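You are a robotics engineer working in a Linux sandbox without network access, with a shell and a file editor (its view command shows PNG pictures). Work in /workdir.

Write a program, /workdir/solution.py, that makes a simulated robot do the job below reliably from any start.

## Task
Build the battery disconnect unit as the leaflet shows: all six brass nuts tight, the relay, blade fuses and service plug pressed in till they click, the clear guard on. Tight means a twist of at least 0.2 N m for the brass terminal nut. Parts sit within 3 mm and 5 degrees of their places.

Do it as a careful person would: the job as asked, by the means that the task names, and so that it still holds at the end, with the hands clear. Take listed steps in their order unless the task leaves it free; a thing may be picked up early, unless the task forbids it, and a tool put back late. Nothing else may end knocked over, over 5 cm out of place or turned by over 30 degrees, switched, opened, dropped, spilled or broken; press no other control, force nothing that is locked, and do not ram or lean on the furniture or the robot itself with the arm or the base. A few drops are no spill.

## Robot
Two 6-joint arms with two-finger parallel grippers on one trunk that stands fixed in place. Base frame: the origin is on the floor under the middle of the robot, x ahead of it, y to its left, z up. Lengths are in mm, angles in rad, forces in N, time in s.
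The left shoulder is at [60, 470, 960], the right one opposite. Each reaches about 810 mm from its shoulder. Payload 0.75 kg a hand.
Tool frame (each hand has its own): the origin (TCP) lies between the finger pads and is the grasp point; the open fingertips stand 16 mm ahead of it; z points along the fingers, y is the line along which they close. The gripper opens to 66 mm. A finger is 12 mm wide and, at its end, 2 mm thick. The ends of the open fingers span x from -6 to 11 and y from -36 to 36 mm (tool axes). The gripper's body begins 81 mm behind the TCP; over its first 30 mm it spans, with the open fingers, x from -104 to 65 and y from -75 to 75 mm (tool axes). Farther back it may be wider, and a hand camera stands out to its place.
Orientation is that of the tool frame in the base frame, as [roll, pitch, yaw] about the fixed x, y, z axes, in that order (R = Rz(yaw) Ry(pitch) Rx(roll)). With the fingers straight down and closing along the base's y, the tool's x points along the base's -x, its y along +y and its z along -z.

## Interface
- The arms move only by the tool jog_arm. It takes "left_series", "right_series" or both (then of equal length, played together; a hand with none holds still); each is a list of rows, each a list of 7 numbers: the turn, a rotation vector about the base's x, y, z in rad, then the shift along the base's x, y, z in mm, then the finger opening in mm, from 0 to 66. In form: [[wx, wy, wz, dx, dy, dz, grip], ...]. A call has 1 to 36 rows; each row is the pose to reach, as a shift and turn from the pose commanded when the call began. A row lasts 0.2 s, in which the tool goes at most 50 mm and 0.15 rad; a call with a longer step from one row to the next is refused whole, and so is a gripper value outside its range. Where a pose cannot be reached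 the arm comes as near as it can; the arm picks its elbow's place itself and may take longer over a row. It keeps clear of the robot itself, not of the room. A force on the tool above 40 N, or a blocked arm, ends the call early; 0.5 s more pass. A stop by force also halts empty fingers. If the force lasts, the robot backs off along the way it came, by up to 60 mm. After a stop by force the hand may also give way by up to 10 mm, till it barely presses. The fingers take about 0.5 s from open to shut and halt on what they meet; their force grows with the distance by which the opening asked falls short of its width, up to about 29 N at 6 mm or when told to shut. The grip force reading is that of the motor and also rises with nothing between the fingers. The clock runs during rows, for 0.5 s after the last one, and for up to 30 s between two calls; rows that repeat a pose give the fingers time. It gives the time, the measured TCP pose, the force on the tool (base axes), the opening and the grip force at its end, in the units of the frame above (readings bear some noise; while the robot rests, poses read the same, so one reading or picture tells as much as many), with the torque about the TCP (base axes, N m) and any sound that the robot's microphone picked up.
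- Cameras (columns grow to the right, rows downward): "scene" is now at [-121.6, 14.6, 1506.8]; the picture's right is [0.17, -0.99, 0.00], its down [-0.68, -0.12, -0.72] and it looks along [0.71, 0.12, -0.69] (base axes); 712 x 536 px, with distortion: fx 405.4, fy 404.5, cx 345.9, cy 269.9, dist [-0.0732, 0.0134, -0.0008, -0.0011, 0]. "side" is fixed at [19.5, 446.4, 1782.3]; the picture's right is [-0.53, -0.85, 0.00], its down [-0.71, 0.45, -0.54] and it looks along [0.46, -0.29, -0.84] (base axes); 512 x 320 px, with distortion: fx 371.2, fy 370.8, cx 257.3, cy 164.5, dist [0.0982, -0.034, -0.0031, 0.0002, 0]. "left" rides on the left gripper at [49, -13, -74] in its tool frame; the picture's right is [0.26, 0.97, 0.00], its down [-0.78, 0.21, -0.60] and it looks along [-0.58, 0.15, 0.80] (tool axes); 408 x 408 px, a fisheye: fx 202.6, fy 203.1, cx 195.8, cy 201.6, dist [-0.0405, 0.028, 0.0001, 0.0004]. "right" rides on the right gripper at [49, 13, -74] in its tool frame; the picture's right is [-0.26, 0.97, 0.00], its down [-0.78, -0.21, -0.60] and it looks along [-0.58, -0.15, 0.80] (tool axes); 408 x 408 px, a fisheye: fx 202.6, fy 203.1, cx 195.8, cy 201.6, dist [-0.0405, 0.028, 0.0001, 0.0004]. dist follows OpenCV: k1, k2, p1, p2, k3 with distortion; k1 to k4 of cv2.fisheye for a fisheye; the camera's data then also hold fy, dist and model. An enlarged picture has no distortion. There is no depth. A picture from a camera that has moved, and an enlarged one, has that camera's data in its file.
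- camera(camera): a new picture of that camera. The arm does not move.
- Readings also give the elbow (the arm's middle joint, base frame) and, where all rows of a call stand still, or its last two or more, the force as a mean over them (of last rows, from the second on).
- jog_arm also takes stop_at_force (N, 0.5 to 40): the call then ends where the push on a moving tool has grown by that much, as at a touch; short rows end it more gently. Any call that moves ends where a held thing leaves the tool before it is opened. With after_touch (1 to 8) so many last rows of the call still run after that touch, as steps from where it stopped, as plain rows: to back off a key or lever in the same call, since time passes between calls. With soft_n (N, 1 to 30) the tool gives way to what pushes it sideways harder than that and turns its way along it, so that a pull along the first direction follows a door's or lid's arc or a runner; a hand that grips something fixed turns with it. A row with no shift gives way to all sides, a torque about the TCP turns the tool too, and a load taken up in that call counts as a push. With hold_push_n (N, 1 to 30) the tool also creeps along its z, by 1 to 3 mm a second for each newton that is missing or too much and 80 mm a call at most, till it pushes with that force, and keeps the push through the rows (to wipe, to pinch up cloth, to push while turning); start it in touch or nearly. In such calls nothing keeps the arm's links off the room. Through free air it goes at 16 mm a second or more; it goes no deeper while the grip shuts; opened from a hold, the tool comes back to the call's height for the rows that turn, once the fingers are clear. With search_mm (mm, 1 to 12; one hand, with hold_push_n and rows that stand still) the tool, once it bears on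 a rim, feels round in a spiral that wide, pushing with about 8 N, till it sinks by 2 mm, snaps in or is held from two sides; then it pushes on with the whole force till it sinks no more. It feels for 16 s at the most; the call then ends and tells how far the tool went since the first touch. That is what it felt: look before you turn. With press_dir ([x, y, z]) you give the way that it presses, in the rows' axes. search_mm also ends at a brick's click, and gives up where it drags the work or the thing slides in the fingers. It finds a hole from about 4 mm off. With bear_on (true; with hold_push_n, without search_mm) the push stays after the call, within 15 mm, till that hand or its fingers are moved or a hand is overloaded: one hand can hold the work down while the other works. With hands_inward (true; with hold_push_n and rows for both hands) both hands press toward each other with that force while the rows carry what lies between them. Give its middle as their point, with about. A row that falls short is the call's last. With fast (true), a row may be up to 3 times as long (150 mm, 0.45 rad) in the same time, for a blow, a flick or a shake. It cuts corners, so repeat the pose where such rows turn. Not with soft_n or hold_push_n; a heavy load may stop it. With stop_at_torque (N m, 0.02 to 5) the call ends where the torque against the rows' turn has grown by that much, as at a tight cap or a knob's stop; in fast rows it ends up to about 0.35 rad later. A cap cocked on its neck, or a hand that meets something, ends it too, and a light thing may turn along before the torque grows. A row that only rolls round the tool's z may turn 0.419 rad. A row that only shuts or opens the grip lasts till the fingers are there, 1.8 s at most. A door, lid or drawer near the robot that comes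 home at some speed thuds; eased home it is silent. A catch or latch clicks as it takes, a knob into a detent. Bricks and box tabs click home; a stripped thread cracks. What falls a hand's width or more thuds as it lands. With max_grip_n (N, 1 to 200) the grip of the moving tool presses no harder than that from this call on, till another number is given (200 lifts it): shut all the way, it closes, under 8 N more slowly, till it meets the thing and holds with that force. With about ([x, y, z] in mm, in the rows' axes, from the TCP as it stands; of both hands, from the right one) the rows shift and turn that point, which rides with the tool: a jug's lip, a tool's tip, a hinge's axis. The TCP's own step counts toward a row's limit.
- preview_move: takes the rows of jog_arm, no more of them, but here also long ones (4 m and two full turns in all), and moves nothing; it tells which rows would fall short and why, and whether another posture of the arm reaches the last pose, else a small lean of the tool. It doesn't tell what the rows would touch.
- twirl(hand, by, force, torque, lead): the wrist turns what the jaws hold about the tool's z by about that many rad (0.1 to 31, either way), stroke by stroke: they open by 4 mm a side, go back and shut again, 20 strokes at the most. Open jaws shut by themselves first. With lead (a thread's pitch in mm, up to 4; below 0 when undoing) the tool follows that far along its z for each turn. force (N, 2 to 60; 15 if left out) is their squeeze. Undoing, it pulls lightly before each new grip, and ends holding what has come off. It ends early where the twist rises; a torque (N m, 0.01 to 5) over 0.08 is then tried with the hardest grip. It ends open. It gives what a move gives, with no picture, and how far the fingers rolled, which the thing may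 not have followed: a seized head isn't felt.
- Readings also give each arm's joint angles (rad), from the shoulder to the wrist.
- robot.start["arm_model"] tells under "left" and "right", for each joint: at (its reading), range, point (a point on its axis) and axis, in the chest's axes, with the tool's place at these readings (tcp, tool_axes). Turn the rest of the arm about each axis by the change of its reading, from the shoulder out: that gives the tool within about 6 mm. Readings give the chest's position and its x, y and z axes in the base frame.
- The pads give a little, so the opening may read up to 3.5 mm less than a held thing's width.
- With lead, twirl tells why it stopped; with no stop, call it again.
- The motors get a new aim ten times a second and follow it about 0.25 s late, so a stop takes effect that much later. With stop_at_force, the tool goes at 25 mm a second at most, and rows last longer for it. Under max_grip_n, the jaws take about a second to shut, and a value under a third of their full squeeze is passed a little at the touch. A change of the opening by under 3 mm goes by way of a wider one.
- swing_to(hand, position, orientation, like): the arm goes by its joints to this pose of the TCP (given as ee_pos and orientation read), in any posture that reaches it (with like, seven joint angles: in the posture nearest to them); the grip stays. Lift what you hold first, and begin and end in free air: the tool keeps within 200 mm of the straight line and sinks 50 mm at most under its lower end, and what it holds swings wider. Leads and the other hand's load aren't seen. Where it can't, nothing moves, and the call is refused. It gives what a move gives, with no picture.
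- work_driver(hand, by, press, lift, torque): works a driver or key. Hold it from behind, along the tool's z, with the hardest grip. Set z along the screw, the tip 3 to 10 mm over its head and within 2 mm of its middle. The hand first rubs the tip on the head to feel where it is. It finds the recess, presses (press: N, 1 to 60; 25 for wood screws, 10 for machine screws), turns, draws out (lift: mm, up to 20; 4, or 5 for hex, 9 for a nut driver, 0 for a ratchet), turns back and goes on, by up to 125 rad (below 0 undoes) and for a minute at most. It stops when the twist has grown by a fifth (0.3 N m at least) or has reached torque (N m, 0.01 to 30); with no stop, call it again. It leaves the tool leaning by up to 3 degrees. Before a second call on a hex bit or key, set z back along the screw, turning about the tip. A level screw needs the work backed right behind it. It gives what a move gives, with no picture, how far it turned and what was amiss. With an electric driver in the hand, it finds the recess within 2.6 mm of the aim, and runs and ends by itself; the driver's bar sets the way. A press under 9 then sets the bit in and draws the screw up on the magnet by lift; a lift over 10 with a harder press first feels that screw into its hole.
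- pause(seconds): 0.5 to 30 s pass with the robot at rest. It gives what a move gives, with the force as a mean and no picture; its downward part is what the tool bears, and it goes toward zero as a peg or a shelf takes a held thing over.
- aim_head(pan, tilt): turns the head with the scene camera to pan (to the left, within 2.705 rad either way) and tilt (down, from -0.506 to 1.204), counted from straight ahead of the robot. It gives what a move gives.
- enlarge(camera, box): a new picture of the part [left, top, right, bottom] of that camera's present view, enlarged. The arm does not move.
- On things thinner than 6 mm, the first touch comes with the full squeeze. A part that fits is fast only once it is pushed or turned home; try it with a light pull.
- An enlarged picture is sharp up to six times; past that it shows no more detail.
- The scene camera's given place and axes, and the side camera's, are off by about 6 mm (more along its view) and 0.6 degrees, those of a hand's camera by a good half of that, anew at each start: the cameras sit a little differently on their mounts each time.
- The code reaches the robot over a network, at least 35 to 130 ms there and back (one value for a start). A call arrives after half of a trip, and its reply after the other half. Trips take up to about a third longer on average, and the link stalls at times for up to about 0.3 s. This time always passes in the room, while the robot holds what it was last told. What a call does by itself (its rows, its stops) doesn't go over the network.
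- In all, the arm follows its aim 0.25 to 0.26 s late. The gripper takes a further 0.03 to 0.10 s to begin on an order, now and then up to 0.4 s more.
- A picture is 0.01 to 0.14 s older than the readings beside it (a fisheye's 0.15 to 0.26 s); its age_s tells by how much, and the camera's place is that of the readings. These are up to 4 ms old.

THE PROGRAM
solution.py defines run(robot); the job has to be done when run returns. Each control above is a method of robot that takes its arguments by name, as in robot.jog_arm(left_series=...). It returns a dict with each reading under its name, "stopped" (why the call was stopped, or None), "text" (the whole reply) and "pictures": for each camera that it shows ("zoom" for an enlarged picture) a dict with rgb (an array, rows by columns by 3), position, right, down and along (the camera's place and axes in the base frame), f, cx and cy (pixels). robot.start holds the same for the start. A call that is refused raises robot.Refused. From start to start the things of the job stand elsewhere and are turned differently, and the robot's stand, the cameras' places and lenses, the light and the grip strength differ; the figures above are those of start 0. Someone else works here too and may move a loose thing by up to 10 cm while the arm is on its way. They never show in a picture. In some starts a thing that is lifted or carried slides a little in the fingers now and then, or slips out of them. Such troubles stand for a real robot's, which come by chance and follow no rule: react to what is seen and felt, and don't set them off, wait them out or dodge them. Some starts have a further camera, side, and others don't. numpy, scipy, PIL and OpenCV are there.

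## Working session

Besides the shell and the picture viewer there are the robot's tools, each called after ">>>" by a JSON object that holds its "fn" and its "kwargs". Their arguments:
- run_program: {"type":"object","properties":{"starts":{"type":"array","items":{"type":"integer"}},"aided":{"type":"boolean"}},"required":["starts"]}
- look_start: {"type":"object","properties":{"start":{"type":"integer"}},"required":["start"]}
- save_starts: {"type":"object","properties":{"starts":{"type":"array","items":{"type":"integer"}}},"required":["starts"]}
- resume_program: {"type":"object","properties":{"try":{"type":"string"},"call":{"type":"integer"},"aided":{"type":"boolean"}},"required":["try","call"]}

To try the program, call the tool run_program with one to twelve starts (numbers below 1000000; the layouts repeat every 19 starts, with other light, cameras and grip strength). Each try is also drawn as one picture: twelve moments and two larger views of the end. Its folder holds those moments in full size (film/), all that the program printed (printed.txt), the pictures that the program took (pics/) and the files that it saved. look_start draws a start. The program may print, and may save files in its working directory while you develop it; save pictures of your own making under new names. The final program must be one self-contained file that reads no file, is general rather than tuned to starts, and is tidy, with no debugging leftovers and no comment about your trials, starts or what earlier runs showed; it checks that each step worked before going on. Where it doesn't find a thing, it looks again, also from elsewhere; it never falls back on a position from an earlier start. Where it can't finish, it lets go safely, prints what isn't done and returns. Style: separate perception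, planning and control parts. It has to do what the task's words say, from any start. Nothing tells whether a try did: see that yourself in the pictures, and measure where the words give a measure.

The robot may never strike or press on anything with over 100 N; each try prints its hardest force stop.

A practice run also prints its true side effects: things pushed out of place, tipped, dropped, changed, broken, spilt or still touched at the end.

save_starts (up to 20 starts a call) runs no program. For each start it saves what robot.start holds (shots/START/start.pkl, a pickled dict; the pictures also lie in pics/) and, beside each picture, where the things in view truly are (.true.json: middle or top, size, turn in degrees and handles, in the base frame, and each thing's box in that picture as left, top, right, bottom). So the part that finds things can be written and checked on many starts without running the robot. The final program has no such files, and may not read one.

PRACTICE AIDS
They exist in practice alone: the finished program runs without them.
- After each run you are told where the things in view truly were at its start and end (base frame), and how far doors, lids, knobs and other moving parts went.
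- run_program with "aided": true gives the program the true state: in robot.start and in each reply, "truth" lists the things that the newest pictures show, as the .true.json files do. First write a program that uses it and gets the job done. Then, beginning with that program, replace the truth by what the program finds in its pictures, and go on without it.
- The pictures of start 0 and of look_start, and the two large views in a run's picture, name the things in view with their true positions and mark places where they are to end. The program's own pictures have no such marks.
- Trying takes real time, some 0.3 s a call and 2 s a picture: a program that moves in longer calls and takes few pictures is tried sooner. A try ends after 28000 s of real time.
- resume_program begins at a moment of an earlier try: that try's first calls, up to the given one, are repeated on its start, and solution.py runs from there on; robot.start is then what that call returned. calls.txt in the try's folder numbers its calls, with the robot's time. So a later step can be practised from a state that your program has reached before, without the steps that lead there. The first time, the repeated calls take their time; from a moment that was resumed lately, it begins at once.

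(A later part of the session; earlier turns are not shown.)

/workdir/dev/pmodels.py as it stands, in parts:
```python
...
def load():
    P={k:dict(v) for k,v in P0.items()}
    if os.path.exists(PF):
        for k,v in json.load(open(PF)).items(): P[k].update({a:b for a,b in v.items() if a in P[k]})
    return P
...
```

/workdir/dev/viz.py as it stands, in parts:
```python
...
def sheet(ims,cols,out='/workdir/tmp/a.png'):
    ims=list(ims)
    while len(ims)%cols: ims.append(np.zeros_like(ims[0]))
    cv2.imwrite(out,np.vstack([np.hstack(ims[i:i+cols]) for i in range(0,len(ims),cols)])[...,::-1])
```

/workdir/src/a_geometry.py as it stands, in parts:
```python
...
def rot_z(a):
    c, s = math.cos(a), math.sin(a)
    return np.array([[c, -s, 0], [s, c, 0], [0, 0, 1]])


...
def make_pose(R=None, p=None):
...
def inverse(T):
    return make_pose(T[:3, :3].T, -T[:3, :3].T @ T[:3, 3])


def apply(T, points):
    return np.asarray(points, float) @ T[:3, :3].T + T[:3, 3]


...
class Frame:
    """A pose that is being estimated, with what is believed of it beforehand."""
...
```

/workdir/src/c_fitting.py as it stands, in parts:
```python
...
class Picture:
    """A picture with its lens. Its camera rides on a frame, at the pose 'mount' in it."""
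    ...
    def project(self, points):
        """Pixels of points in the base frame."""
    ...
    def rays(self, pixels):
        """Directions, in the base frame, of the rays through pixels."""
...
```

```bash
cd /workdir; cat src/g_control.py; cat dev/rig.py dev/viz.py dev/hx.py dev/bundle.py tmp/t16.py py solution.py
```

```text
from b_kinematics import *  # build: drop
from c_fitting import *  # build: drop
from d_models import *  # build: drop

# ----------------------------------------------------------------------------
# Control: moving a soft arm to where it truly is wanted
# ----------------------------------------------------------------------------

WIDEST = 66.0
MOST_ROWS = 36


class Trouble(Exception):
    """A step did not go as planned."""


class Link:
    """The calls to the robot, and its latest readings."""

    def __init__(self, robot):
        self.robot, self.readings = robot, robot.start

    def call(self, name, **arguments):
        try:
            reply = getattr(self.robot, name)(**arguments)
        except self.robot.Refused as refusal:
            raise Trouble(f"the robot refused {name}: {refusal}") from None
        if "left_ee_pos" in reply:
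            self.readings = reply
        return reply

    def shot(self, camera, bounds=None):
        if bounds is None:
            return self.call("camera", camera=camera)["pictures"][camera]
        return self.call("enlarge", camera=camera, box=[int(round(b)) for b in bounds])["pictures"]["zoom"]

    def tool(self, side):
        R = Rotation.from_euler("xyz", self.readings[side + "_orientation"]).as_matrix()
        return make_pose(R, self.readings[side + "_ee_pos"])


class Arm:
    """One arm. A joint rests short of its command by its friction and load, so commands lead the joints' way by that much."""

    LEADS = 1e-3 * np.array([[-3, -43, -14, -2, -3, -3], [3, -5, 4, 3, 3, 3]])      # after going down, after going up
    STIFFNESS = 1e3 * np.array([43.0, 265.0, 227.0, 10.0, 37.0, 10.4])             # N mm for each rad

    def __init__(self, link, side):
        self.link, self.side, self.chain = link, side, Chain(side)
        camera = inverse(link.tool(side)) @ Picture.stated_pose(link.robot.start["pictures"][side])
        self.model = Calibration(self.chain, camera)
        self.leads = self.LEADS.copy()
        self.command = None
        self.way = np.ones(6, int)
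        self.opening = WIDEST

    def joints(self):
        return self.chain.solve(self.link.tool(self.side))

    def pose(self):
        return self.model.pose(self.joints())

    def width(self):
        return self.link.readings[self.side + "_gripper_width"]

    def force(self):
        return np.array(self.link.readings[self.side + "_ft_force"])

    def lead(self):
        return self.leads[self.way, np.arange(6)]

    def resync(self):
        """Makes the commanded pose known, as it is neither at the start nor after a stop."""
        self.command = self.joints() + self.leads.mean(0)
        T = self.chain.pose(self.command)
        self.link.call("swing_to", hand=self.side, position=T[:3, 3].tolist(),
                       orientation=Rotation.from_matrix(T[:3, :3]).as_euler("xyz").tolist())

    def send(self, commands, openings=None, **options):
        """Commands these joint angles, a row each; a step that is too long for a row is cut up."""
        openings = [self.opening] * len(commands) if openings is None else openings
        steps, last = [], self.command
        for command, opening in zip(commands, openings):
            command = np.clip(command, JOINT_RANGE[:, 0] + 0.005, JOINT_RANGE[:, 1] - 0.005)
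            step = self.chain.jacobian((last + command) / 2) @ (command - last)
            count = int(max(norm(step[:3]) / 44, norm(step[3:]) / 0.138)) + 1
            steps += [(last + (command - last) * (k + 1) / count, float(np.clip(opening, 0, WIDEST))) for k in range(count)]
            last = command
        for first in range(0, len(steps), MOST_ROWS):
            origin, batch = self.chain.pose(self.command), steps[first:first + MOST_ROWS]
            rows = [np.roll(difference(self.chain.pose(q), origin), 3).tolist() + [opening] for q, opening in batch]
            reply = self.link.call("jog_arm", **{self.side + "_series": rows}, **options)
            self.command, self.opening = batch[-1]
            if reply["stopped"]:
                self.resync()
                return reply["stopped"]
        return None

    def commands_for(self, targets, start=None):
        """The commands under which the joints pass through these angles."""
        commands, farthest = [], self.joints() if start is None else start.copy()
        for target in targets:
            moves = np.where(self.way == 1, target > farthest, target < farthest) | (np.abs(target - farthest) > 0.0015)
            self.way = np.where(moves, target > farthest, self.way)
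            farthest = np.where(moves, target, farthest)
            commands.append(target + self.lead())
        return commands

    def follow(self, targets, openings=None, **options):
        stop = self.send(self.commands_for(targets), openings, **options)
        if stop:
            raise Trouble(f"the {self.side} arm was stopped: {stop}")

    def paced(self, waypoints, speed):
        """Joint angles, one set for each row, along waypoints at up to speed (mm/s), with a soft start and end."""
        points = np.array([self.joints()] + list(waypoints))
        steps = [self.chain.jacobian((a + b) / 2) @ (b - a) for a, b in zip(points, points[1:])]
        way = np.r_[0, np.cumsum([max(norm(s[:3]), 300 * norm(s[3:]), 1e-6) for s in steps])]
        count = int(way[-1] / (0.2 * speed)) + 2
        pace = np.minimum(1, np.minimum(np.arange(count) + 1, np.arange(count)[::-1] + 1) / 2)
        at = np.cumsum(pace) / pace.sum() * way[-1]
        return list(np.array([np.interp(at, way, column) for column in points.T]).T)

    def glide(self, waypoints, speed=190.0, opening=None):
        """Goes through joint waypoints."""
        targets = self.paced(waypoints, speed)
        self.follow(targets + targets[-1:], None if opening is None else [opening] * (len(targets) + 1))

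    def line(self, *poses):
        """Joint waypoints along straight lines from where the tool is through poses."""
        waypoints, last = [], self.pose()
        for T in poses:
            step = difference(T, last)
            count = int(max(norm(step[:3]) / 5, norm(step[3:]) / 0.05)) + 1
            waypoints += [nudge(last, step * (k + 1) / count) for k in range(count)]
            last = T
        return list(self.model.solve(np.array(waypoints)))

    def settle(self, T, within=0.8, tries=5):
        """In free air, corrects by the readings till the tool lies at T. Gives what it then misses by (mm)."""
        goal, before = self.model.solve(T), None
        for attempt in range(tries + 1):
            q = self.joints()
            miss = difference(T, self.model.pose(q))
            size = max(norm(miss[:3] * (1, 1, 0.5)), 60 * norm(miss[3:]))
            moved = np.ones(6, bool) if before is None else (q - before) * (2 * self.way - 1) > 0.0007
            wanted = np.zeros(6, bool) if before is None else (goal - q) * (2 * self.way - 1) > 0.001
            change = np.where(moved, 0.6 * (self.command - q - self.lead()), np.where(wanted, 0.8 * (goal - q), 0))
            self.leads[self.way, np.arange(6)] += np.clip(change, -0.01, 0.01)
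            self.leads = np.clip(self.leads, self.LEADS - 0.02, self.LEADS + 0.02)
            if size < within or attempt == tries:
                return size
            before = q
            self.follow([goal, goal])

    def grip(self, opening, **options):
        """Moves only the fingers."""
        self.send([self.command] * 2, [opening] * 2, **options)
"""helpers for experiments with the real modules"""
import sys,pickle,time,os
sys.path[:0]=['/workdir/dev','/workdir/src','/workdir/tmp']
from g_control import *
from viz import overlay,label,sheet
np.set_printoptions(precision=2,suppress=True,linewidth=200)
K=np.r_[1,1,1,57.3,57.3,57.3]
def things(r):
    t=r['truth']; return t['things'] if isinstance(t,dict) else t
import sys; sys.path.insert(0,'/workdir/src')
from c_fitting import *
def overlay(pic,bodies,scene,size=450,box_=None,gamma=0.75,pad=1.15,most=1500):
    E=[Edges(pic,b,scene,1,most) for b in bodies]; E=[e for e in E if e.count]
    if box_ is None:
        if E:
            px=np.vstack([e.pixels for e in E]); c=(px.min(0)+px.max(0))/2; h=(px.max(0)-px.min(0)).max()/2*pad+4
        else: c=pic.project(bodies[0].middle()); h=80
    elif box_=='all': c=pic.size/2; h=pic.size.max()/2
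    else: c=np.array(box_[:2],float); h=box_[2]
    s=size/(2*h); o=c-h
    im=cv2.warpAffine(pic.rgb,np.array([[s,0,-o[0]*s],[0,s,-o[1]*s]]),(size,size),flags=cv2.INTER_CUBIC)
    im=(255*(im/255.)**gamma).astype(np.uint8)
    for e in E:
        miss,fit=e.match(e.moved(),2.0)
        for p,f in zip((e.pixels-o)*s,fit):
            cv2.circle(im,(int(p[0]*16),int(p[1]*16)),12,(0,255,0) if f>0.25 else (255,0,255),-1,cv2.LINE_AA,4)
    return im
def label(im,t):
    for i,l in enumerate(t.split('\n')): cv2.putText(im,l,(3,14+14*i),0,0.45,(0,0,0),3); cv2.putText(im,l,(3,14+14*i),0,0.45,(255,255,0),1)
    return im
def sheet(ims,cols,out='/workdir/tmp/a.png'):
    ims=list(ims)
    while len(ims)%cols: ims.append(np.zeros_like(ims[0]))
    cv2.imwrite(out,np.vstack([np.hstack(ims[i:i+cols]) for i in range(0,len(ims),cols)])[...,::-1])
"""dev harness for experiments"""
import pickle, time, sys
import numpy as np
from kin import *
class H:
    def __init__(s, robot):
        s.robot=robot; s.log=[]; s.r=robot.start
        s.C={h:pose(s.r,h) for h in ('left','right')}
        s.g={h:66. for h in s.C}
        s.log.append(('start',{},robot.start,None))
    def call(s,name,tag=None,**k):
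        r=getattr(s.robot,name)(**k)
        if 'clock' in r: s.r=r
        s.log.append((name,k,r,tag))
        return r
    def rows(s,h,T,g=None,step=40,n=None):
        d=T[:3,3]-s.C[h][:3,3]; w=Rot.from_matrix(T[:3,:3]@s.C[h][:3,:3].T).as_rotvec()
        n=n or int(max(1,np.ceil(np.linalg.norm(d)/step),np.ceil(np.linalg.norm(w)/0.12)))
        g=s.g[h] if g is None else g
        s.C[h]=T.copy(); s.g[h]=g
        return [[float(v) for v in np.r_[w*(i+1)/n,d*(i+1)/n,g]] for i in range(n)]
    def go(s,h,T,g=None,step=40,n=None,tag=None,**k):
        return s.call('jog_arm',tag=tag,**{h+'_series':s.rows(h,T,g,step,n)},**k)
    def park(s):
        R=Ry(np.pi)
        s.call('jog_arm',left_series=s.rows('left',TT(R,[270,610,1020]),n=18),right_series=s.rows('right',TT(R,[270,-610,1020]),n=18))
    def save(s): pickle.dump(s.log,open('log.pkl','wb'))
def goq(s,h,q1,g=None,rest=2,tag=None):
    C=s.C[h]; q0=ik_near(h,C,q6(s.r,h)); n=1
    while True:
        Ts=[fk(h,q0+(q1-q0)*i/n) for i in range(n+1)]
        if all(np.linalg.norm(a[:3,3]-b[:3,3])<42 and Rot.from_matrix(a[:3,:3]@b[:3,:3].T).magnitude()<0.14 for a,b in zip(Ts,Ts[1:])): break
        n+=1
    Ts=Ts[1:]+[Ts[-1]]*rest; g=s.g[h] if g is None else g; s.g[h]=g
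    for k in range(0,len(Ts),18):
        C=s.C[h]
        rows=[[float(v) for v in np.r_[Rot.from_matrix(T[:3,:3]@C[:3,:3].T).as_rotvec(),T[:3,3]-C[:3,3],g]] for T in Ts[k:k+18]]
        s.C[h]=Ts[k:k+18][-1]
        r=s.call('jog_arm',tag=(tag,h,s.C[h].copy()),**{h+'_series':rows})
        if r['stopped']: print('STOPPED',r['stopped'])
    return r
H.goq=goq
def fish(p,P):
    Q=np.atleast_2d(P)-p['position']; x,y,z=Q@p['right'],Q@p['down'],Q@p['along']; r=np.hypot(x,y); a=np.arctan2(r,z)
    return np.c_[x/r*a*p['f']+p['cx'],y/r*a*p['f']+p['cy']]
def camof(h,T):
    s=SG[h]; R=T[:3,:3]
    return dict(position=T[:3,3]+R@[49,13*s,-74],right=R@[-0.26*s,0.966,0],down=R@[-0.78,-0.21*s,-0.6],along=R@[-0.58,-0.15*s,0.8],f=202.6,cx=196,cy=202)
def things(r):
    t=r['truth']; return t['things'] if isinstance(t,dict) else t
def scene_tiles(h):
    p=h.call('camera',camera='scene')['pictures']['scene']
    P=np.array([[x,y,z] for x in (270,830) for y in (-600,640) for z in (740,800)])-p['position']
    u=P@p['right']/(P@p['along'])*p['f']*0.97+p['cx']; v=P@p['down']/(P@p['along'])*p['f']*0.97+p['cy']
    u0,u1,v0,v1=max(0,u.min()),min(712,u.max()),v.min()-8,v.max()
    nu=int(np.ceil((u1-u0-116)/106))+1; nv=int(np.ceil((v1-v0-87)/78))+1
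    for b in np.linspace(v0,v1-87,nv):
        for a in np.linspace(u0,u1-116,nu):
            h.call('enlarge',tag='tile',camera='scene',box=[int(a),int(b),int(a)+116,int(b)+87])
"""dimension fitting: groups of (pairs, free frames, scene)"""
import sys; sys.path[:0]=['/workdir/dev','/workdir/src']
from viz import *; import pmodels as pm, json
def verts(name,P): return np.vstack([p.points for p in pm.pieces(name,P)])
def refine(name,P,fits,bodies,keys=None,steps=(2,),widths=(6,3,2),sig=3.0,pname=None):
    """fits: list of Fit, each with own free frames. bodies: those whose shape is 'name'."""
    pname=pname or name
    keys=keys or list(P[pname])
    for st in steps:
        V=verts(name,P); D=[]
        for k in keys:
            Q={a:dict(b) for a,b in P.items()}; Q[pname][k]+=0.01; D.append((verts(name,Q)-V)/0.01)
        D=np.array(D); n=len(keys); data=[]
        for f in fits:
            f.run((st,)); rows=[]
            for e in f.edges:
                J=f._jacobian(e); Jp=np.zeros((e.count,n))
                if e.body in bodies:
                    ends=e.body.shape.edge_ends[e.edge]; s=e.share[None,:,None]
                    dl=D[:,ends[:,0]]*(1-s)+D[:,ends[:,1]]*s
                    Jp=np.einsum('knj,nj->nk',dl,e.gradients()[1]@e.body.pose[:3,:3])
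                rows.append((e,J,Jp,e.moved()))
            data.append([f,rows,np.zeros(len(f.prior)),f._strain()])
        dp=np.zeros(n)
        for w in np.repeat(widths,3):
            Hs=np.eye(n)/sig**2; bs=-dp/sig**2; keep=[]
            for f,rows,x,strain in data:
                m=len(x); H=np.zeros((m+n,m+n)); b=np.zeros(m+n); H[:m,:m]=f.prior; b[:m]=f.prior@(strain-x)
                for e,J,Jp,mv in rows:
                    A=np.c_[J,Jp]; miss,fit=e.match(mv+A@np.r_[x,dp],w); ww=f.SHARE*e.worth*fit/(e.noise*max(1,w/3))**2
                    H+=(A*ww[:,None]).T@A; b+=A.T@(ww*miss)
                Hi=np.linalg.inv(H[:m,:m]); Hs+=H[m:,m:]-H[m:,:m]@Hi@H[:m,m:]; bs+=b[m:]-H[m:,:m]@Hi@b[:m]; keep.append((Hi,H[:m,m:],b[:m]))
            d=np.linalg.solve(Hs,bs); dp+=d
            for it,(Hi,B,b) in zip(data,keep): it[2]+=Hi@(b-B@d)
        for f,rows,x,strain in data: f._move(x)
        for k,d in zip(keys,dp): P[pname][k]=round(float(P[pname][k]+d),2)
        sh=Shape(pm.pieces(name,P))
        for b in bodies: b.shape=sh
    return dict(zip(keys,np.sqrt(np.diag(np.linalg.inv(Hs))))),dp
def save(P,name):
    import os
    A=json.load(open(pm.PF)) if os.path.exists(pm.PF) else {}
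    A[name]=P[name]; json.dump(A,open(pm.PF,'w'))
def finger_mask(width,grow=3):
    S=[]
    for s in (-1,1):
        w=width/2
        pts=[(x,s*(w+y),z) for x,y,z in [(-8,-grow,19),(8,-grow,19),(-8,5,19),(8,5,19),(-28,-grow,-35),(30,-grow,-35),(-28,32,-35),(30,32,-35),(-28,-grow,-85),(30,-grow,-85),(-28,32,-85),(30,32,-85)]]
        S.append(Piece(pts,'finger',edges=False))
    S.append(box((-30,30),(-80,80),(-110,-76),'finger',edges=False))
    return Shape(S)
from rig import *
from f_world import *
S=pickle.load(open('tmp/scenes.pkl','rb'))
for s in map(int,sys.argv[1:]):
    z,T,th,Tc=S[s]; pic=Picture(z); w=World(); t=time.time()
    w.lay_out(pic); t1=time.time()-t
    A=Tc@inverse(w.chassis.pose)
    print(s,'bench',w.bench_z.round(1),'cam err',difference(A@pic.pose,T)*K,'trays',[ (A@b.pose)[:2,3].round(1) for b in w.trays],round(t1,1))
    w.find(pic,PARTS); print('time',round(time.time()-t,1),'missing',[k.name for k in PARTS if len(w.of_kind(k))<k.count])
    ims=[]
    for b in sorted(w.things,key=lambda b:PARTS.index(b.kind)):
        ims.append(label(overlay(pic,[b],w.bodies(),220),f'{b.kind.name} {b.round}\nq {b.debug[0]:.2f} m {b.debug[1]:.2f} tilt {tilt_of(b.pose)/DEG:.0f}'))
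    sheet(ims,6,f'tmp/det{s}.png')
#!/bin/bash
export OPENBLAS_NUM_THREADS=1 PYTHONPATH=/workdir/dev:$PYTHONPATH
exec python3 "$@"
import sys; sys.path.insert(0,'/workdir/dev')
from rig import *
def run(robot):
    link=Link(robot); rng=np.random.default_rng(1); out=[]
    arms=[Arm(link,s) for s in SIDES]
    for a in arms:
        t=link.readings['clock']; a.resync(); s=a.chain.sign
        a.glide(a.line(make_pose(a.pose()[:3,:3],[270,-610*s,1020])))
    for a in arms:
        s=a.chain.sign
        for k in range(8):
            while True:
                T=make_pose(tool_axes(rng.uniform(0,0.8),0.7*s+rng.uniform(-.6,.6),rng.uniform(-3,3)),[rng.uniform(350,560),-s*rng.uniform(-30,200),rng.uniform(900,920)])
                if joint_slack(a.model.solve(T))>0.1 and joint_slack(a.model.solve(shift(0,0,-40)@T))>0.05: break
            a.glide([a.model.solve(T)]); rec=[difference(T,a.pose())]
            for dz,v in ((-32,40),(-40,15),(0,60)):
                G=shift(0,0,dz)@T; a.glide(a.line(G),v); rec.append(difference(G,a.pose()))
                if dz==-32:
                    t=link.readings['clock']; a.settle(G); rec.append(difference(G,a.pose())); dt=link.readings['clock']-t
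                    a.link.call('pause',seconds=2); rec.append(difference(G,a.pose()))
            out.append(rec); print(round(dt,1),end=' ')
        print(a.leads*1000)
        a.glide([a.model.solve(make_pose(tool_axes(0,0,np.pi),[270,-610*s,1020]))])
    out=np.array(out)*K
    for i,n in enumerate(('travel','down32','settled','paused','down8','up')): print(n,out[:,i].mean(0),out[:,i].std(0))
```

View /workdir/tmp/det13.png

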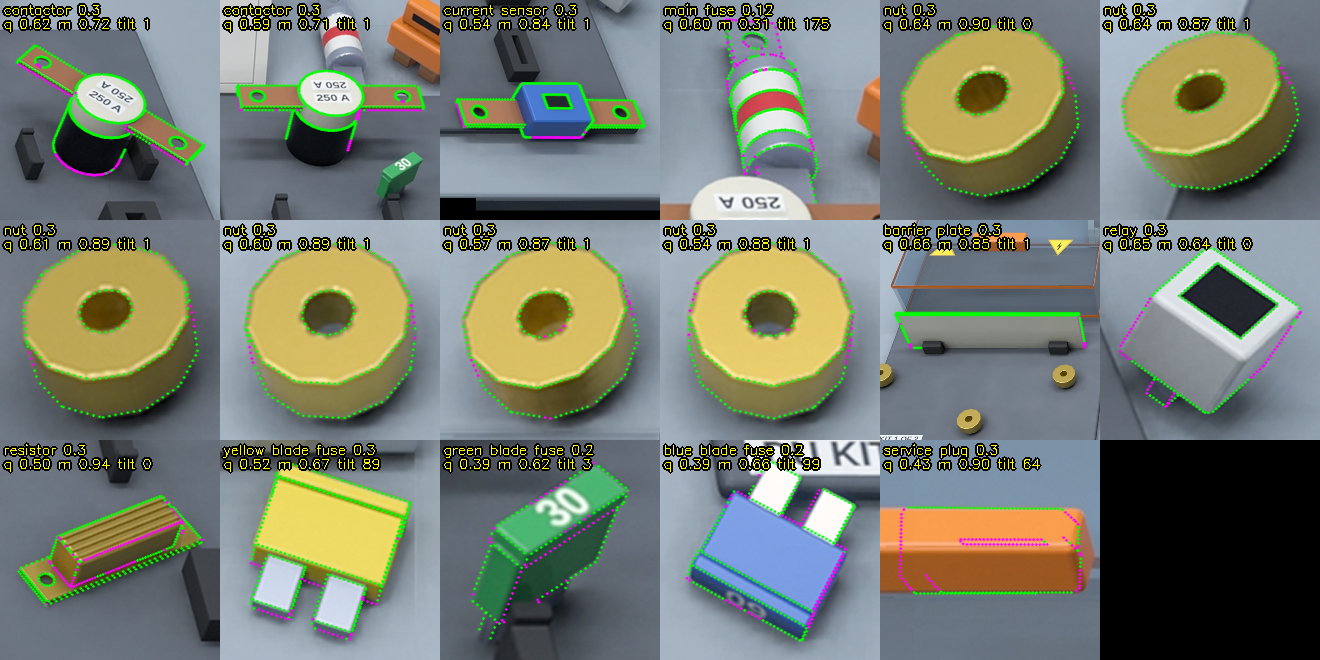

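```bash
cd /workdir; cat > tmp/v1.py <<'E'
from rig import *
S=pickle.load(open('tmp/scenes.pkl','rb'))
z=S[13][0]; im=z['rgb']; print(im.shape)
cv2.imwrite('tmp/a.png',cv2.resize(im,None,fx=1500/im.shape[1],fy=1500/im.shape[1],interpolation=cv2.INTER_AREA)[...,::-1])
for t in S[13][2]: print(t)
E
./py tmp/v1.py; cat dev/pmodels.py | head -100; ls runs
```

```text
(1108, 3453, 3)
{'name': 'disconnect unit chassis', 'centre': [503.0, -25.0, 778.0], 'size': [270.0, 220.0, 75.0], 'yaw': -90.0, 'tilt': 0, 'foot_top_z': [740.0, 815.0]}
{'name': 'contactor', 'centre': [603.0, -262.0, 773.0], 'size': [119.0, 42.0, 50.0], 'yaw': -90.0, 'tilt': 0, 'foot_top_z': [748.0, 798.0]}
{'name': 'contactor', 'centre': [539.0, -404.0, 773.0], 'size': [119.0, 42.0, 50.0], 'yaw': 43.0, 'tilt': 0, 'foot_top_z': [748.0, 798.0]}
{'name': 'main fuse', 'centre': [700.0, -295.0, 753.0], 'size': [119.0, 27.0, 26.0], 'yaw': -2.0, 'tilt': 0, 'foot_top_z': [740.0, 766.0]}
{'name': 'current sensor', 'centre': [331.0, -408.0, 759.0], 'size': [119.0, 30.0, 22.0], 'yaw': -90.0, 'tilt': 0, 'foot_top_z': [748.0, 770.0]}
{'name': 'barrier plate', 'centre': [469.0, 280.0, 780.0], 'size': [224.0, 3.0, 64.0], 'yaw': -90.0, 'tilt': 2, 'foot_top_z': [748.0, 812.0]}
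{'name': 'precharge resistor', 'centre': [476.0, -287.0, 757.0], 'size': [72.0, 18.0, 18.0], 'yaw': 115.0, 'tilt': 0, 'foot_top_z': [748.0, 766.0]}
{'name': 'clear touch guard', 'centre': [576.0, 280.0, 795.0], 'size': [254.0, 134.0, 94.0], 'yaw': -90.0, 'tilt': 0, 'foot_top_z': [748.0, 842.0]}
{'name': 'brass terminal nut', 'centre': [339.0, 96.0, 748.0], 'size': [27.0, 27.0, 16.0], 'yaw': -48.0, 'tilt': 0, 'foot_top_z': [740.0, 756.0]}
{'name': 'brass terminal nut', 'centre': [293.0, 212.0, 748.0], 'size': [27.0, 27.0, 16.0], 'yaw': -55.0, 'tilt': 0, 'foot_top_z': [740.0, 756.0]}
{'name': 'brass terminal nut', 'centre': [350.0, 288.0, 756.0], 'size': [27.0, 27.0, 16.0], 'yaw': -149.0, 'tilt': 0, 'foot_top_z': [748.0, 764.0]}
{'name': 'brass terminal nut', 'centre': [415.0, 186.0, 756.0], 'size': [27.0, 27.0, 16.0], 'yaw': 174.0, 'tilt': 0, 'foot_top_z': [748.0, 764.0]}
{'name': 'brass terminal nut', 'centre': [317.0, -26.0, 748.0], 'size': [27.0, 27.0, 16.0], 'yaw': 122.0, 'tilt': 0, 'foot_top_z': [740.0, 756.0]}
{'name': 'brass terminal nut', 'centre': [416.0, 412.0, 756.0], 'size': [27.0, 27.0, 16.0], 'yaw': -22.0, 'tilt': 0, 'foot_top_z': [748.0, 764.0]}
{'name': 'precharge relay', 'centre': [435.0, -487.0, 758.0], 'size': [28.0, 28.0, 37.0], 'yaw': -141.0, 'tilt': 0, 'foot_top_z': [740.0, 777.0]}
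{'name': 'yellow blade fuse', 'centre': [367.0, -135.0, 744.0], 'size': [9.0, 29.0, 34.0], 'yaw': 158.0, 'tilt': 88, 'foot_top_z': [739.0, 749.0]}
"""parametric models for measuring"""
import sys; sys.path.insert(0,'/workdir/src')
from a_geometry import *
import json,os
P0=dict(
 chassis=dict(hx=135,hy=110,z0=0,ax=135,ay=110,floor=12,alu=8,rimz=22,rimy=-36,rimw=6,px=95,y0=0,y1=70,ptop=55,bar=3,stud=20,studd=8,pd=26,pw=20,z1=21,z2=30,z3=42,z4=48,wd=18,
   gx0=104,gx1=120,gy=35,gw=14,gz=48,rx=-26,ry=-74,rs=30,rz=27,rsw=7,rsl=19.5,fx=41,fp=26,fw=14,fl=32,fz=28,fsw=4.4,fsl=23,
   ox=109,ow=29,ol=52,oz=32,osw=11,osl=37,pin0=-123,pin1=-63,pind=3.5,pinz=24,cy=-98,cw=14,cl=10),
 contactor=dict(d=40,dt=42,zc=38,z0=43,th=3,L=119,w=20,hx=47.5,hd=9.5,H=50),
 sensor=dict(L=119,w=20,th=3,zb=-3,bl=38,bw=30,bh=22,hx=47.5,hd=9.5,ml=16,mw=10,r=2),
 mainfuse=dict(zb=0,L=119,w=20,th=3,hx=47.5,hd=9.5,d=25,dc=26,l0=6,l1=19,l2=28),
 nut=dict(d=27,zb=5,H=16,db=17,hd=8),
 resistor=dict(L=72,w=18,th=2,bl=46,bw=14,bh=17,hx=30,hd=5),
 relay=dict(s=28,zb=11,H=37,m=18,r=2,t=6,b0=1.5,b1=9),
 blade=dict(t=8,w=28,zb=12,zc=30,H=34,ct=9,cw=29,bt=3,b0=2.5,b1=11),
 plug=dict(t=24,w=52,zb=16,zs=36,H=56,ht=14,hw=44,bt=9,b0=3,b1=18,r=2.5,ml=26,m0=41,m1=48),
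 barrier=dict(L=224,t=3,H=64),
 guard=dict(L=254,W=134,H=78,hl=70,hw=14,hz=94,r=2.5,e=2.5,e2=2.5),
 rtray=dict(W=280,L=330,H=8,r=2.5,c0=32,c1=104,cy=42,cw=6,cl=28,cz=20,lug=3,lz=24,ry=-34,rs=30,rz=24,ox=80,ow=28,ol=52,oz=28,fp=70,fy=-109,fw=14,fl=33,fz=24),
 ltray=dict(W=280,L=330,H=8,r=2.5,bx=80,by=-17,bw=24,bl=24,bz=22,gap=4),
)
def chassis(p):
    g=type('P',(),p); F=g.floor
    S=[box((-g.ax,g.ax),(-g.ay,g.ay),(g.z0,g.alu),'steel'),box((-g.hx,g.hx),(-g.hy,g.hy),(g.alu,F),'black',1.5)]
    S+=[box((-g.hx,g.hx),(g.rimy,g.rimy+g.rimw),(F-3,g.rimz),'black',1.5),box((-g.hx,g.hx),(g.hy-g.rimw,g.hy),(F-3,g.rimz),'black',1.5)]
    S+=[box(sorted((s*g.hx,s*(g.hx-g.rimw))),(g.rimy,g.hy),(F-3,g.rimz),'black',1.5) for s in (-1,1)]
    for y,m in ((g.y0,'white'),(g.y1,'red')):
        for i in (-1,0,1):
            x=i*g.px; e=g.bar*(i<0); top=g.ptop+e
            S+=[drum(x,y,(F,g.z1),g.pd,m),drum(x,y,(g.z1,g.z2),g.pd,m,g.pw),drum(x,y,(g.z2,g.z3+e),g.pw,m),drum(x,y,(g.z3+e,g.z4+e),g.pw,m,g.pd),drum(x,y,(g.z4+e,top),g.pd,m),
                disc(x,y,top,g.wd,'brass'),drum(x,y,(top,g.ptop+g.stud-g.bar*(i>0)),g.studd,'steel',sides=16)]
    for s in (-1,1): S.append(box(sorted((s*g.gx0,s*g.gx1)),span(g.gy,g.gw),(F,g.gz),'slate'))
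    S+=[box(span(g.rx,g.rs),span(g.ry,g.rs),(F,g.rz),'slate'),patch(span(g.rx,g.rsw),span(g.ry,g.rsl),g.rz,'hole')]
    for i,m in zip((-1,0,1),('yellow','green','blue')):
        x=g.fx+i*g.fp
        S+=[box(span(x,g.fw),span(g.ry,g.fl),(F,g.fz),'slate'),patch(span(x,g.fsw),span(g.ry,g.fsl),g.fz,'hole'),patch(span(x,g.cw),span(g.cy,g.cl),F,m)]
    S+=[box(span(g.ox,g.ow),span(g.ry,g.ol),(F,g.oz),'orange'),patch(span(g.ox,g.osw),span(g.ry,g.osl),g.oz,'hole')]
    S+=[drum(x,g.ry,(F,g.pinz),g.pind,'steel',sides=8) for x in (g.pin0,g.pin1)]
    return S
def bar(g,z0,m):
    return [box(span(0,g.L),span(0,g.w),(z0,z0+g.th),m)]+[disc(s*g.hx,0,z,g.hd,'hole',f) for s in (-1,1) for z,f in ((z0+g.th,1),(z0,-1))]
def contactor(p):
    g=type('P',(),p)
    return [drum(0,0,(0,g.zc),g.d,'black'),drum(0,0,(g.zc,g.H),g.dt,'cream')]+bar(g,g.z0,'copper')
def sensor(p):
    g=type('P',(),p)
    return [box(span(0,g.bl),span(0,g.bw),span(0,g.bh),'blue',g.r),patch(span(0,g.ml),span(0,g.mw),g.bh/2,'black')]+bar(g,g.zb-g.th/2,'copper')
def mainfuse(p):
    g=type('P',(),p)
    S=[drum(0,0,z,d,m).moved(rot_y(np.pi/2)) for z,d,m in (((-g.l2,-g.l1),g.dc,'steel'),((-g.l1,-g.l0),g.d,'white'),((-g.l0,g.l0),g.d+0.2,'red'),((g.l0,g.l1),g.d,'white'),((g.l1,g.l2),g.dc,'steel'))]
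    return S+bar(g,g.zb-g.th/2,'steel')
def nut(p):
    g=type('P',(),p)
    return [drum(0,0,(g.zb,g.H),g.d,'brass',sides=12),drum(0,0,(0,g.zb),g.db,'steel'),disc(0,0,g.H,g.hd,'hole'),disc(0,0,0,g.hd,'hole',-1)]
def resistor(p):
    g=type('P',(),p)
    return [box(span(0,g.bl),span(0,g.bw),(g.th,g.bh),'brass')]+bar(g,0,'brass')
def relay(p):
    g=type('P',(),p)
    return [box(span(0,g.s),span(0,g.s),(g.zb,g.H),'white',g.r),patch(span(0,g.m),span(0,g.m),g.H,'black')]+[box(span(0,g.t),sorted((s*g.b0,s*g.b1)),(0,g.zb),'steel') for s in (-1,1)]
def blade(p,m='yellow'):
    g=type('P',(),p)
    return [box(span(0,g.t),span(0,g.w),(g.zb,g.zc),m),box(span(0,g.ct),span(0,g.cw),(g.zc,g.H),m)]+[box(span(0,g.bt),sorted((s*g.b0,s*g.b1)),(0,g.zb),'steel') for s in (-1,1)]
def plug(p):
    g=type('P',(),p)
    S=[box(span(0,g.t),span(0,g.w),(g.zb,g.zs),'orange',g.r),box(span(0,g.ht),span(0,g.hw),(g.zs-3,g.H),'orange',g.r)]+[box(span(0,g.bt),sorted((s*g.b0,s*g.b1)),(0,g.zb),'copper') for s in (-1,1)]
    return S+[Piece([(s*g.ht/2,y,z) for y,z in ((-g.ml/2,g.m0),(g.ml/2,g.m0),(g.ml/2,g.m1),(-g.ml/2,g.m1))],'black',face=(s,0,0)) for s in (-1,1)]
def barrier(p):
    g=type('P',(),p)
    return [box(span(0,g.L),span(0,g.t),(0,g.H),'cream')]
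def guard(p):
    g=type('P',(),p)
    S=[box(span(0,g.hl),span(0,g.hw),(g.H-2,g.hz),'orange',g.r)]
    for z in ((0,g.e2),(g.H-g.e2,g.H)):
        for s in (-1,1):
            S+=[box(span(0,g.L),sorted((s*g.W/2,s*(g.W/2-g.e))),z,'orange'),box(sorted((s*g.L/2,s*(g.L/2-g.e))),span(0,g.W),z,'orange')]
    return S
def rtray(p):
    g=type('P',(),p); F=g.H
    S=[box(span(0,g.W),span(0,g.L),(-3,F),'mat',g.r)]
    for x in (-g.c1,-g.c0,g.c0,g.c1):
        S+=[box(span(x,g.cw),span(g.cy,g.cl),(F,g.cz),'black')]+[box(span(x,g.cw),span(g.cy+s*(g.cl-g.lug)/2,g.lug),(g.cz,g.lz),'black') for s in (-1,1)]
    S+=[box(span(0,g.rs),span(g.ry,g.rs),(F,g.rz),'black'),box(span(g.ox,g.ow),span(g.ry,g.ol),(F,g.oz),'black')]
    return S+[box(span(i*g.fp,g.fw),span(g.fy,g.fl),(F,g.fz),'black') for i in (-1,0,1)]
def ltray(p):
    g=type('P',(),p); F=g.H
    return [box(span(0,g.W),span(0,g.L),(-3,F),'mat',g.r)]+[box(span(s*g.bx,g.bw),sorted((g.by+t*g.gap/2,g.by+t*g.bl/2)),(F,g.bz),'black') for s in (-1,1) for t in (-1,1)]
PF='/workdir/dev/params.json'
def load():
    P={k:dict(v) for k,v in P0.items()}
    if os.path.exists(PF):
        for k,v in json.load(open(PF)).items(): P[k].update({a:b for a,b in v.items() if a in P[k]})
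    return P
def pieces(name,P):
    if name in ('yellow','green','blue'): return blade(P['blade'],name)
    return globals()[name](P[name])
002_start0
003_start0
004_start10
005_start0
005_start10
005_start4
005_start8
006_start11
006_start13
007_start11
008_start11
008_start13
009_start13
```

View /workdir/tmp/a.png

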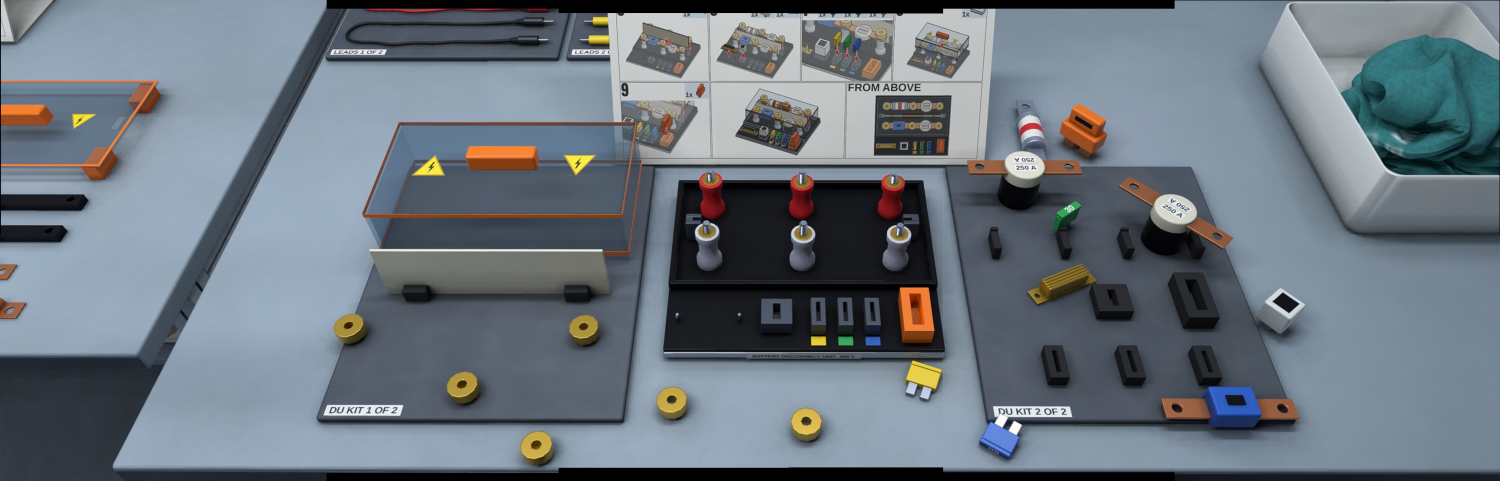

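```bash
cd /workdir; cat > tmp/v2.py <<'E'
from rig import *
S=pickle.load(open('tmp/scenes.pkl','rb'))
ims=[]
for s in (13,4,8,0):
    z,T,th,Tc=S[s]; pic=Picture(z,Frame(T))
    g=[t for t in th if 'guard' in t['name']][0]; print(g)
    c=pic.project(np.array(g['centre'])); 
    h=420; sc=0.85
    im=cv2.warpAffine(pic.rgb,np.array([[sc,0,-(c[0]-h)*sc],[0,sc,-(c[1]-280)*sc]]),(int(2*h*sc),int(560*sc)),flags=cv2.INTER_CUBIC)
    ims.append(im)
sheet(ims,2)
E
./py tmp/v2.py
```

```text
{'name': 'clear touch guard', 'centre': [576.0, 280.0, 795.0], 'size': [254.0, 134.0, 94.0], 'yaw': -90.0, 'tilt': 0, 'foot_top_z': [748.0, 842.0]}
{'name': 'clear touch guard', 'centre': [656.0, 312.0, 795.0], 'size': [254.0, 134.0, 94.0], 'yaw': 156.0, 'tilt': 3, 'foot_top_z': [740.0, 850.0]}
{'name': 'clear touch guard', 'centre': [736.0, 348.0, 795.0], 'size': [254.0, 134.0, 94.0], 'yaw': 169.0, 'tilt': 0, 'foot_top_z': [748.0, 842.0]}
{'name': 'clear touch guard', 'centre': [676.0, 380.0, 795.0], 'size': [254.0, 134.0, 94.0], 'yaw': -90.0, 'tilt': 0, 'foot_top_z': [748.0, 842.0]}
```

View /workdir/tmp/a.png

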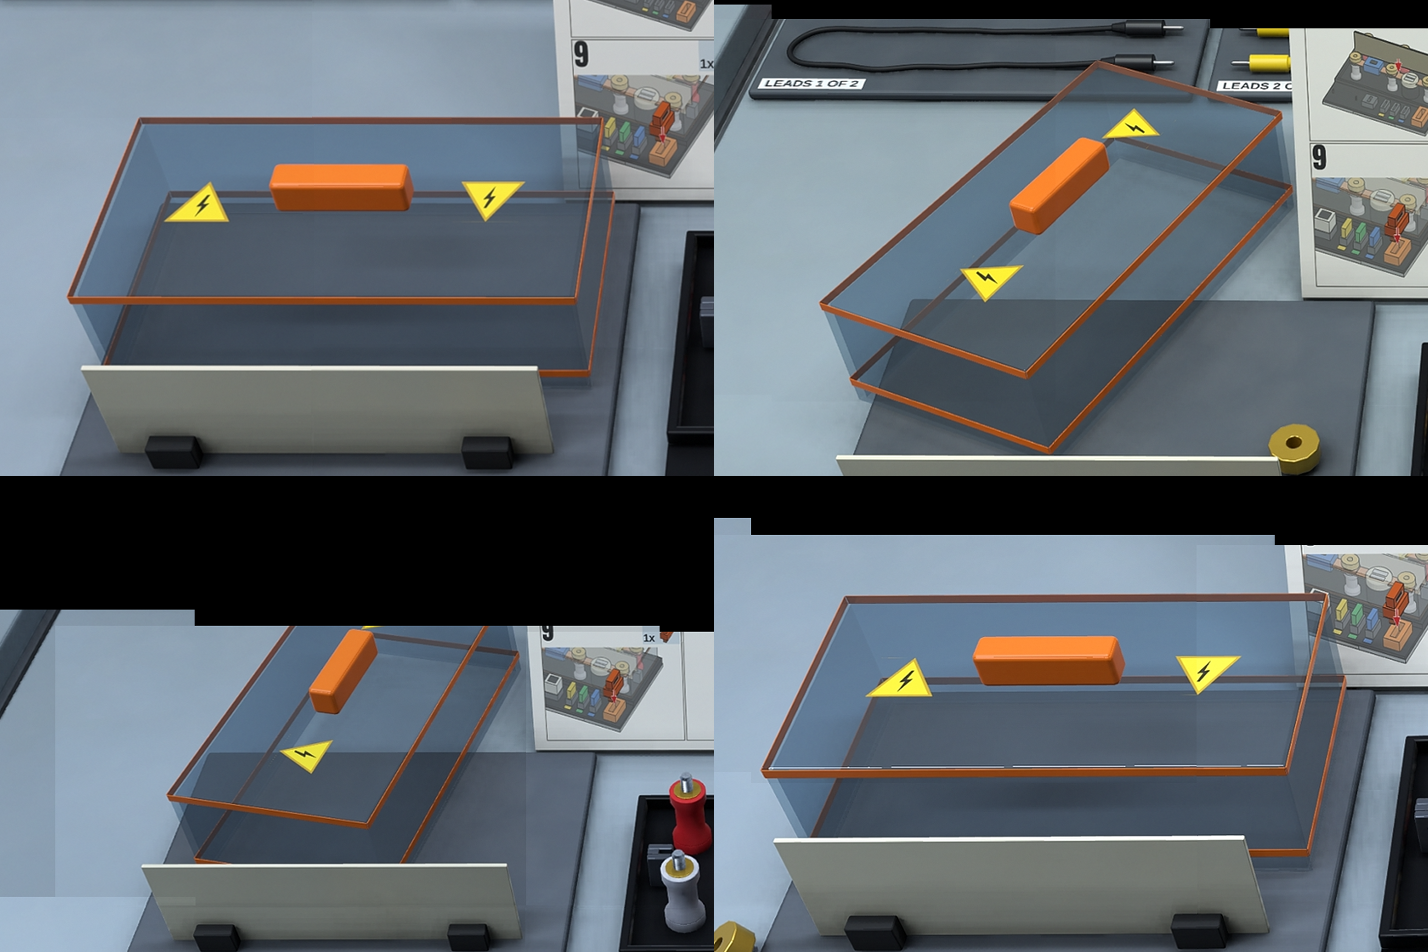

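```bash
cd /workdir; cat > tmp/v3.py <<'E'
from rig import *
S=pickle.load(open('tmp/scenes.pkl','rb'))
z,T,th,Tc=S[13]; pic=Picture(z,Frame(T))
G=make_pose(rot_z(-90*DEG),(576,280,748)); c=pic.project(np.array([576,280,795.]))
def ray(u,v):
    p=np.array([u,v])/0.85+c-(420,280); return apply(inverse(G),T[:3,3]),pic.rays(p)[0]@G[:3,:3]
def on(u,v,ax,val):
    o,d=ray(u,v); return o+d*(val-o[ax])/d[ax]
for n,p,ax,val in [('fl',(68,296),1,-67.5),('fr',(577,296),1,-67.5),('fr low',(577,304),1,-67.5),('bl',(138,118),1,67.5),('br',(603,118),1,67.5),('br low',(603,124),1,67.5),('lfr',(590,370),1,-67.5),('lfr',(590,377),1,-67.5),('lbr',(614,192),1,67.5),('lbl',(168,191),1,67.5),('foot',(588,390),1,-67.5)]:
    print(n,on(*p,ax,val))
for p in [(165,221),(229,221),(210,182),(462,182),(525,182),(486,220),(275,211),(410,211)]: print(p,on(*p,2,76))
for p in [(275,165),(408,165),(270,188),(413,188)]: print(p,on(*p,2,94))
E
./py tmp/v3.py; cat tmp/t12.py; cat tmp/all_truth.txt | grep -i guard
```

```text
fl [-126.05  -67.5    73.87]
fr [128.61 -67.5   74.1 ]
fr low [127.88 -67.5   68.21]
bl [-127.82   67.5    72.29]
br [127.74  67.5   72.36]
br low [127.25  67.5   67.98]
lfr [128.35 -67.5   17.38]
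lfr [127.67 -67.5   11.74]
lbr [127.65  67.5   16.3 ]
lbl [-127.49   67.5    16.95]
foot [125.35 -67.5    1.12]
(165, 221) [-90.1  -16.45  76.  ]
(229, 221) [-56.94 -16.43  76.  ]
(210, 182) [-73.88  12.75  76.  ]
(462, 182) [59.25 12.82 76.  ]
(525, 182) [92.52 12.84 76.  ]
(486, 220) [ 76.01 -15.62  76.  ]
(275, 211) [-34.74  -9.05  76.  ]
(410, 211) [35.52 -9.   76.  ]
(275, 165) [-33.69   6.55  94.  ]
(408, 165) [35.29  6.58 94.  ]
(270, 188) [-32.48 -10.64  94.  ]
(413, 188) [ 40.8 -10.6  94. ]
import sys,time,pickle; sys.path[:0]=['/workdir/dev','/workdir/tmp']
from bundle import *
np.set_printoptions(precision=2,suppress=True,linewidth=200)
S=pickle.load(open('tmp/scenes.pkl','rb')); P=pm.load()
names={'contactor':('contactor',25),'main fuse':('mainfuse',0),'current sensor':('sensor',0),'precharge resistor':('resistor',9),'brass terminal nut':('nut',8),'precharge relay':('relay',18.5),'clear touch guard':('guard',47),'barrier plate':('barrier',32)}
SH={n:Shape(pm.pieces(n,P)) for n in ('chassis','rtray','ltray')+tuple(v[0] for v in names.values())}
W={}
for s,(z,T,th,Tc) in S.items():
    pic=Picture(z,Frame(T)); b=[t for t in th if 'barrier' in t['name']][0]['centre']; B=[('chassis',Body(SH['chassis'],Tc))]
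    B+=[(n,Body(SH[n],make_pose(rot_z(-np.pi/2),[b[0]+17,b[1]-dy,740])).expect([3,3,.3],[.001,.001,.01])) for n,dy in (('ltray',0),('rtray',610))]
    for t in th:
        if t['name'] in names and t['tilt']<3:
            n,h=names[t['name']]; B.append((n,Body(SH[n],make_pose(rot_z(t['yaw']*DEG),np.array(t['centre'])-[0,0,h])).expect([2,2,.6],[.01,.01 if n!='barrier' else .04,.02])))
    W[s]=(pic,B)
for n in ('rtray','ltray','contactor','sensor','mainfuse','resistor','nut','relay','barrier','guard'):
    fits=[];bodies=[]
    for s,(pic,B) in W.items():
        for m,b in B:
            if m==n: fits.append(Fit([(pic,b)],[b],[x for k,x in B if k!='guard' or n=='guard'],most=1500).run((2,1),search=True)); bodies.append(b)
    fixed={'contactor':['H'],'sensor':['bh'],'nut':['H','db'],'relay':['H'],'barrier':['H'],'guard':['hz'],'rtray':['H'],'ltray':['H','gap']}.get(n,[])
    for it in range(4): sg,dp=refine(n,P,fits,bodies,keys=[k for k in P[n] if k not in fixed+['th','e','e2']+['r']*(n=='guard')],widths=(6,4,3) if it<1 else (5,3,2),steps=(2,) if it<1 else (1,),sig=2)
    print(n,len(fits),np.array([f.run((1,)).quality()[0] for f in fits][:12]),' '.join(f'{k}={v}' + ('?' if sg.get(k,0)>.4 else '') for k,v in P[n].items())); save(P,n)
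pickle.dump({s:[(n,b.pose) for n,b in B] for s,(pic,B) in W.items()},open('tmp/poses.pkl','wb'))
ims=[]
for s,n in ((4,'rtray'),(13,'rtray'),(11,'ltray'),(4,'guard'),(13,'contactor'),(0,'sensor'),(0,'mainfuse'),(13,'resistor'),(13,'nut'),(13,'relay'),(0,'relay'),(0,'barrier')):
    pic,B=W[s]; b=[b for m,b in B if m==n][-1]; ims.append(overlay(pic,[b],[x for k,x in B if k!='guard' or n=='guard'],340,pad=0.8 if 'tray' in n else 1.1))
sheet(ims,4)
   clear touch guard [676.0, 380.0, 795.0] [254.0, 134.0, 94.0] -90.0 0 [748.0, 842.0] 
   clear touch guard [626.0, 330.0, 795.0] [254.0, 134.0, 94.0] -90.0 0 [748.0, 842.0] 
   clear touch guard [576.0, 330.0, 795.0] [254.0, 134.0, 94.0] -90.0 0 [748.0, 842.0] 
   clear touch guard [604.0, 347.0, 794.0] [254.0, 134.0, 94.0] 94.0 3 [740.0, 848.0] 
   clear touch guard [656.0, 312.0, 795.0] [254.0, 134.0, 94.0] 156.0 3 [740.0, 850.0] 
   clear touch guard [689.0, 342.0, 795.0] [254.0, 134.0, 94.0] -6.0 0 [748.0, 842.0] 
   clear touch guard [627.0, 395.0, 794.0] [254.0, 134.0, 94.0] -107.0 3 [740.0, 848.0] 
   clear touch guard [576.0, 380.0, 795.0] [254.0, 134.0, 94.0] -90.0 0 [748.0, 842.0] 
   clear touch guard [736.0, 348.0, 795.0] [254.0, 134.0, 94.0] 169.0 0 [748.0, 842.0] 
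   clear touch guard [695.0, 367.0, 795.0] [254.0, 134.0, 94.0] 161.0 0 [748.0, 842.0] 
   clear touch guard [626.0, 380.0, 795.0] [254.0, 134.0, 94.0] -90.0 0 [748.0, 842.0] 
   clear touch guard [568.0, 495.0, 795.0] [254.0, 134.0, 94.0] -96.0 0 [748.0, 842.0] 
   clear touch guard [598.0, 462.0, 795.0] [254.0, 134.0, 94.0] 77.0 0 [748.0, 842.0] 
   clear touch guard [576.0, 280.0, 795.0] [254.0, 134.0, 94.0] -90.0 0 [748.0, 842.0] 
   clear touch guard [604.0, 454.0, 793.0] [254.0, 134.0, 94.0] 100.0 3 [740.0, 847.0] 
   clear touch guard [644.0, 343.0, 795.0] [254.0, 134.0, 94.0] 9.0 0 [748.0, 842.0] 
   clear touch guard [576.0, 380.0, 795.0] [254.0, 134.0, 94.0] -90.0 0 [748.0, 842.0] 
   clear touch guard [693.0, 372.0, 795.0] [254.0, 134.0, 94.0] -101.0 0 [748.0, 842.0] 
   clear touch guard [617.0, 447.0, 793.0] [254.0, 134.0, 94.0] 100.0 3 [740.0, 846.0] 
```

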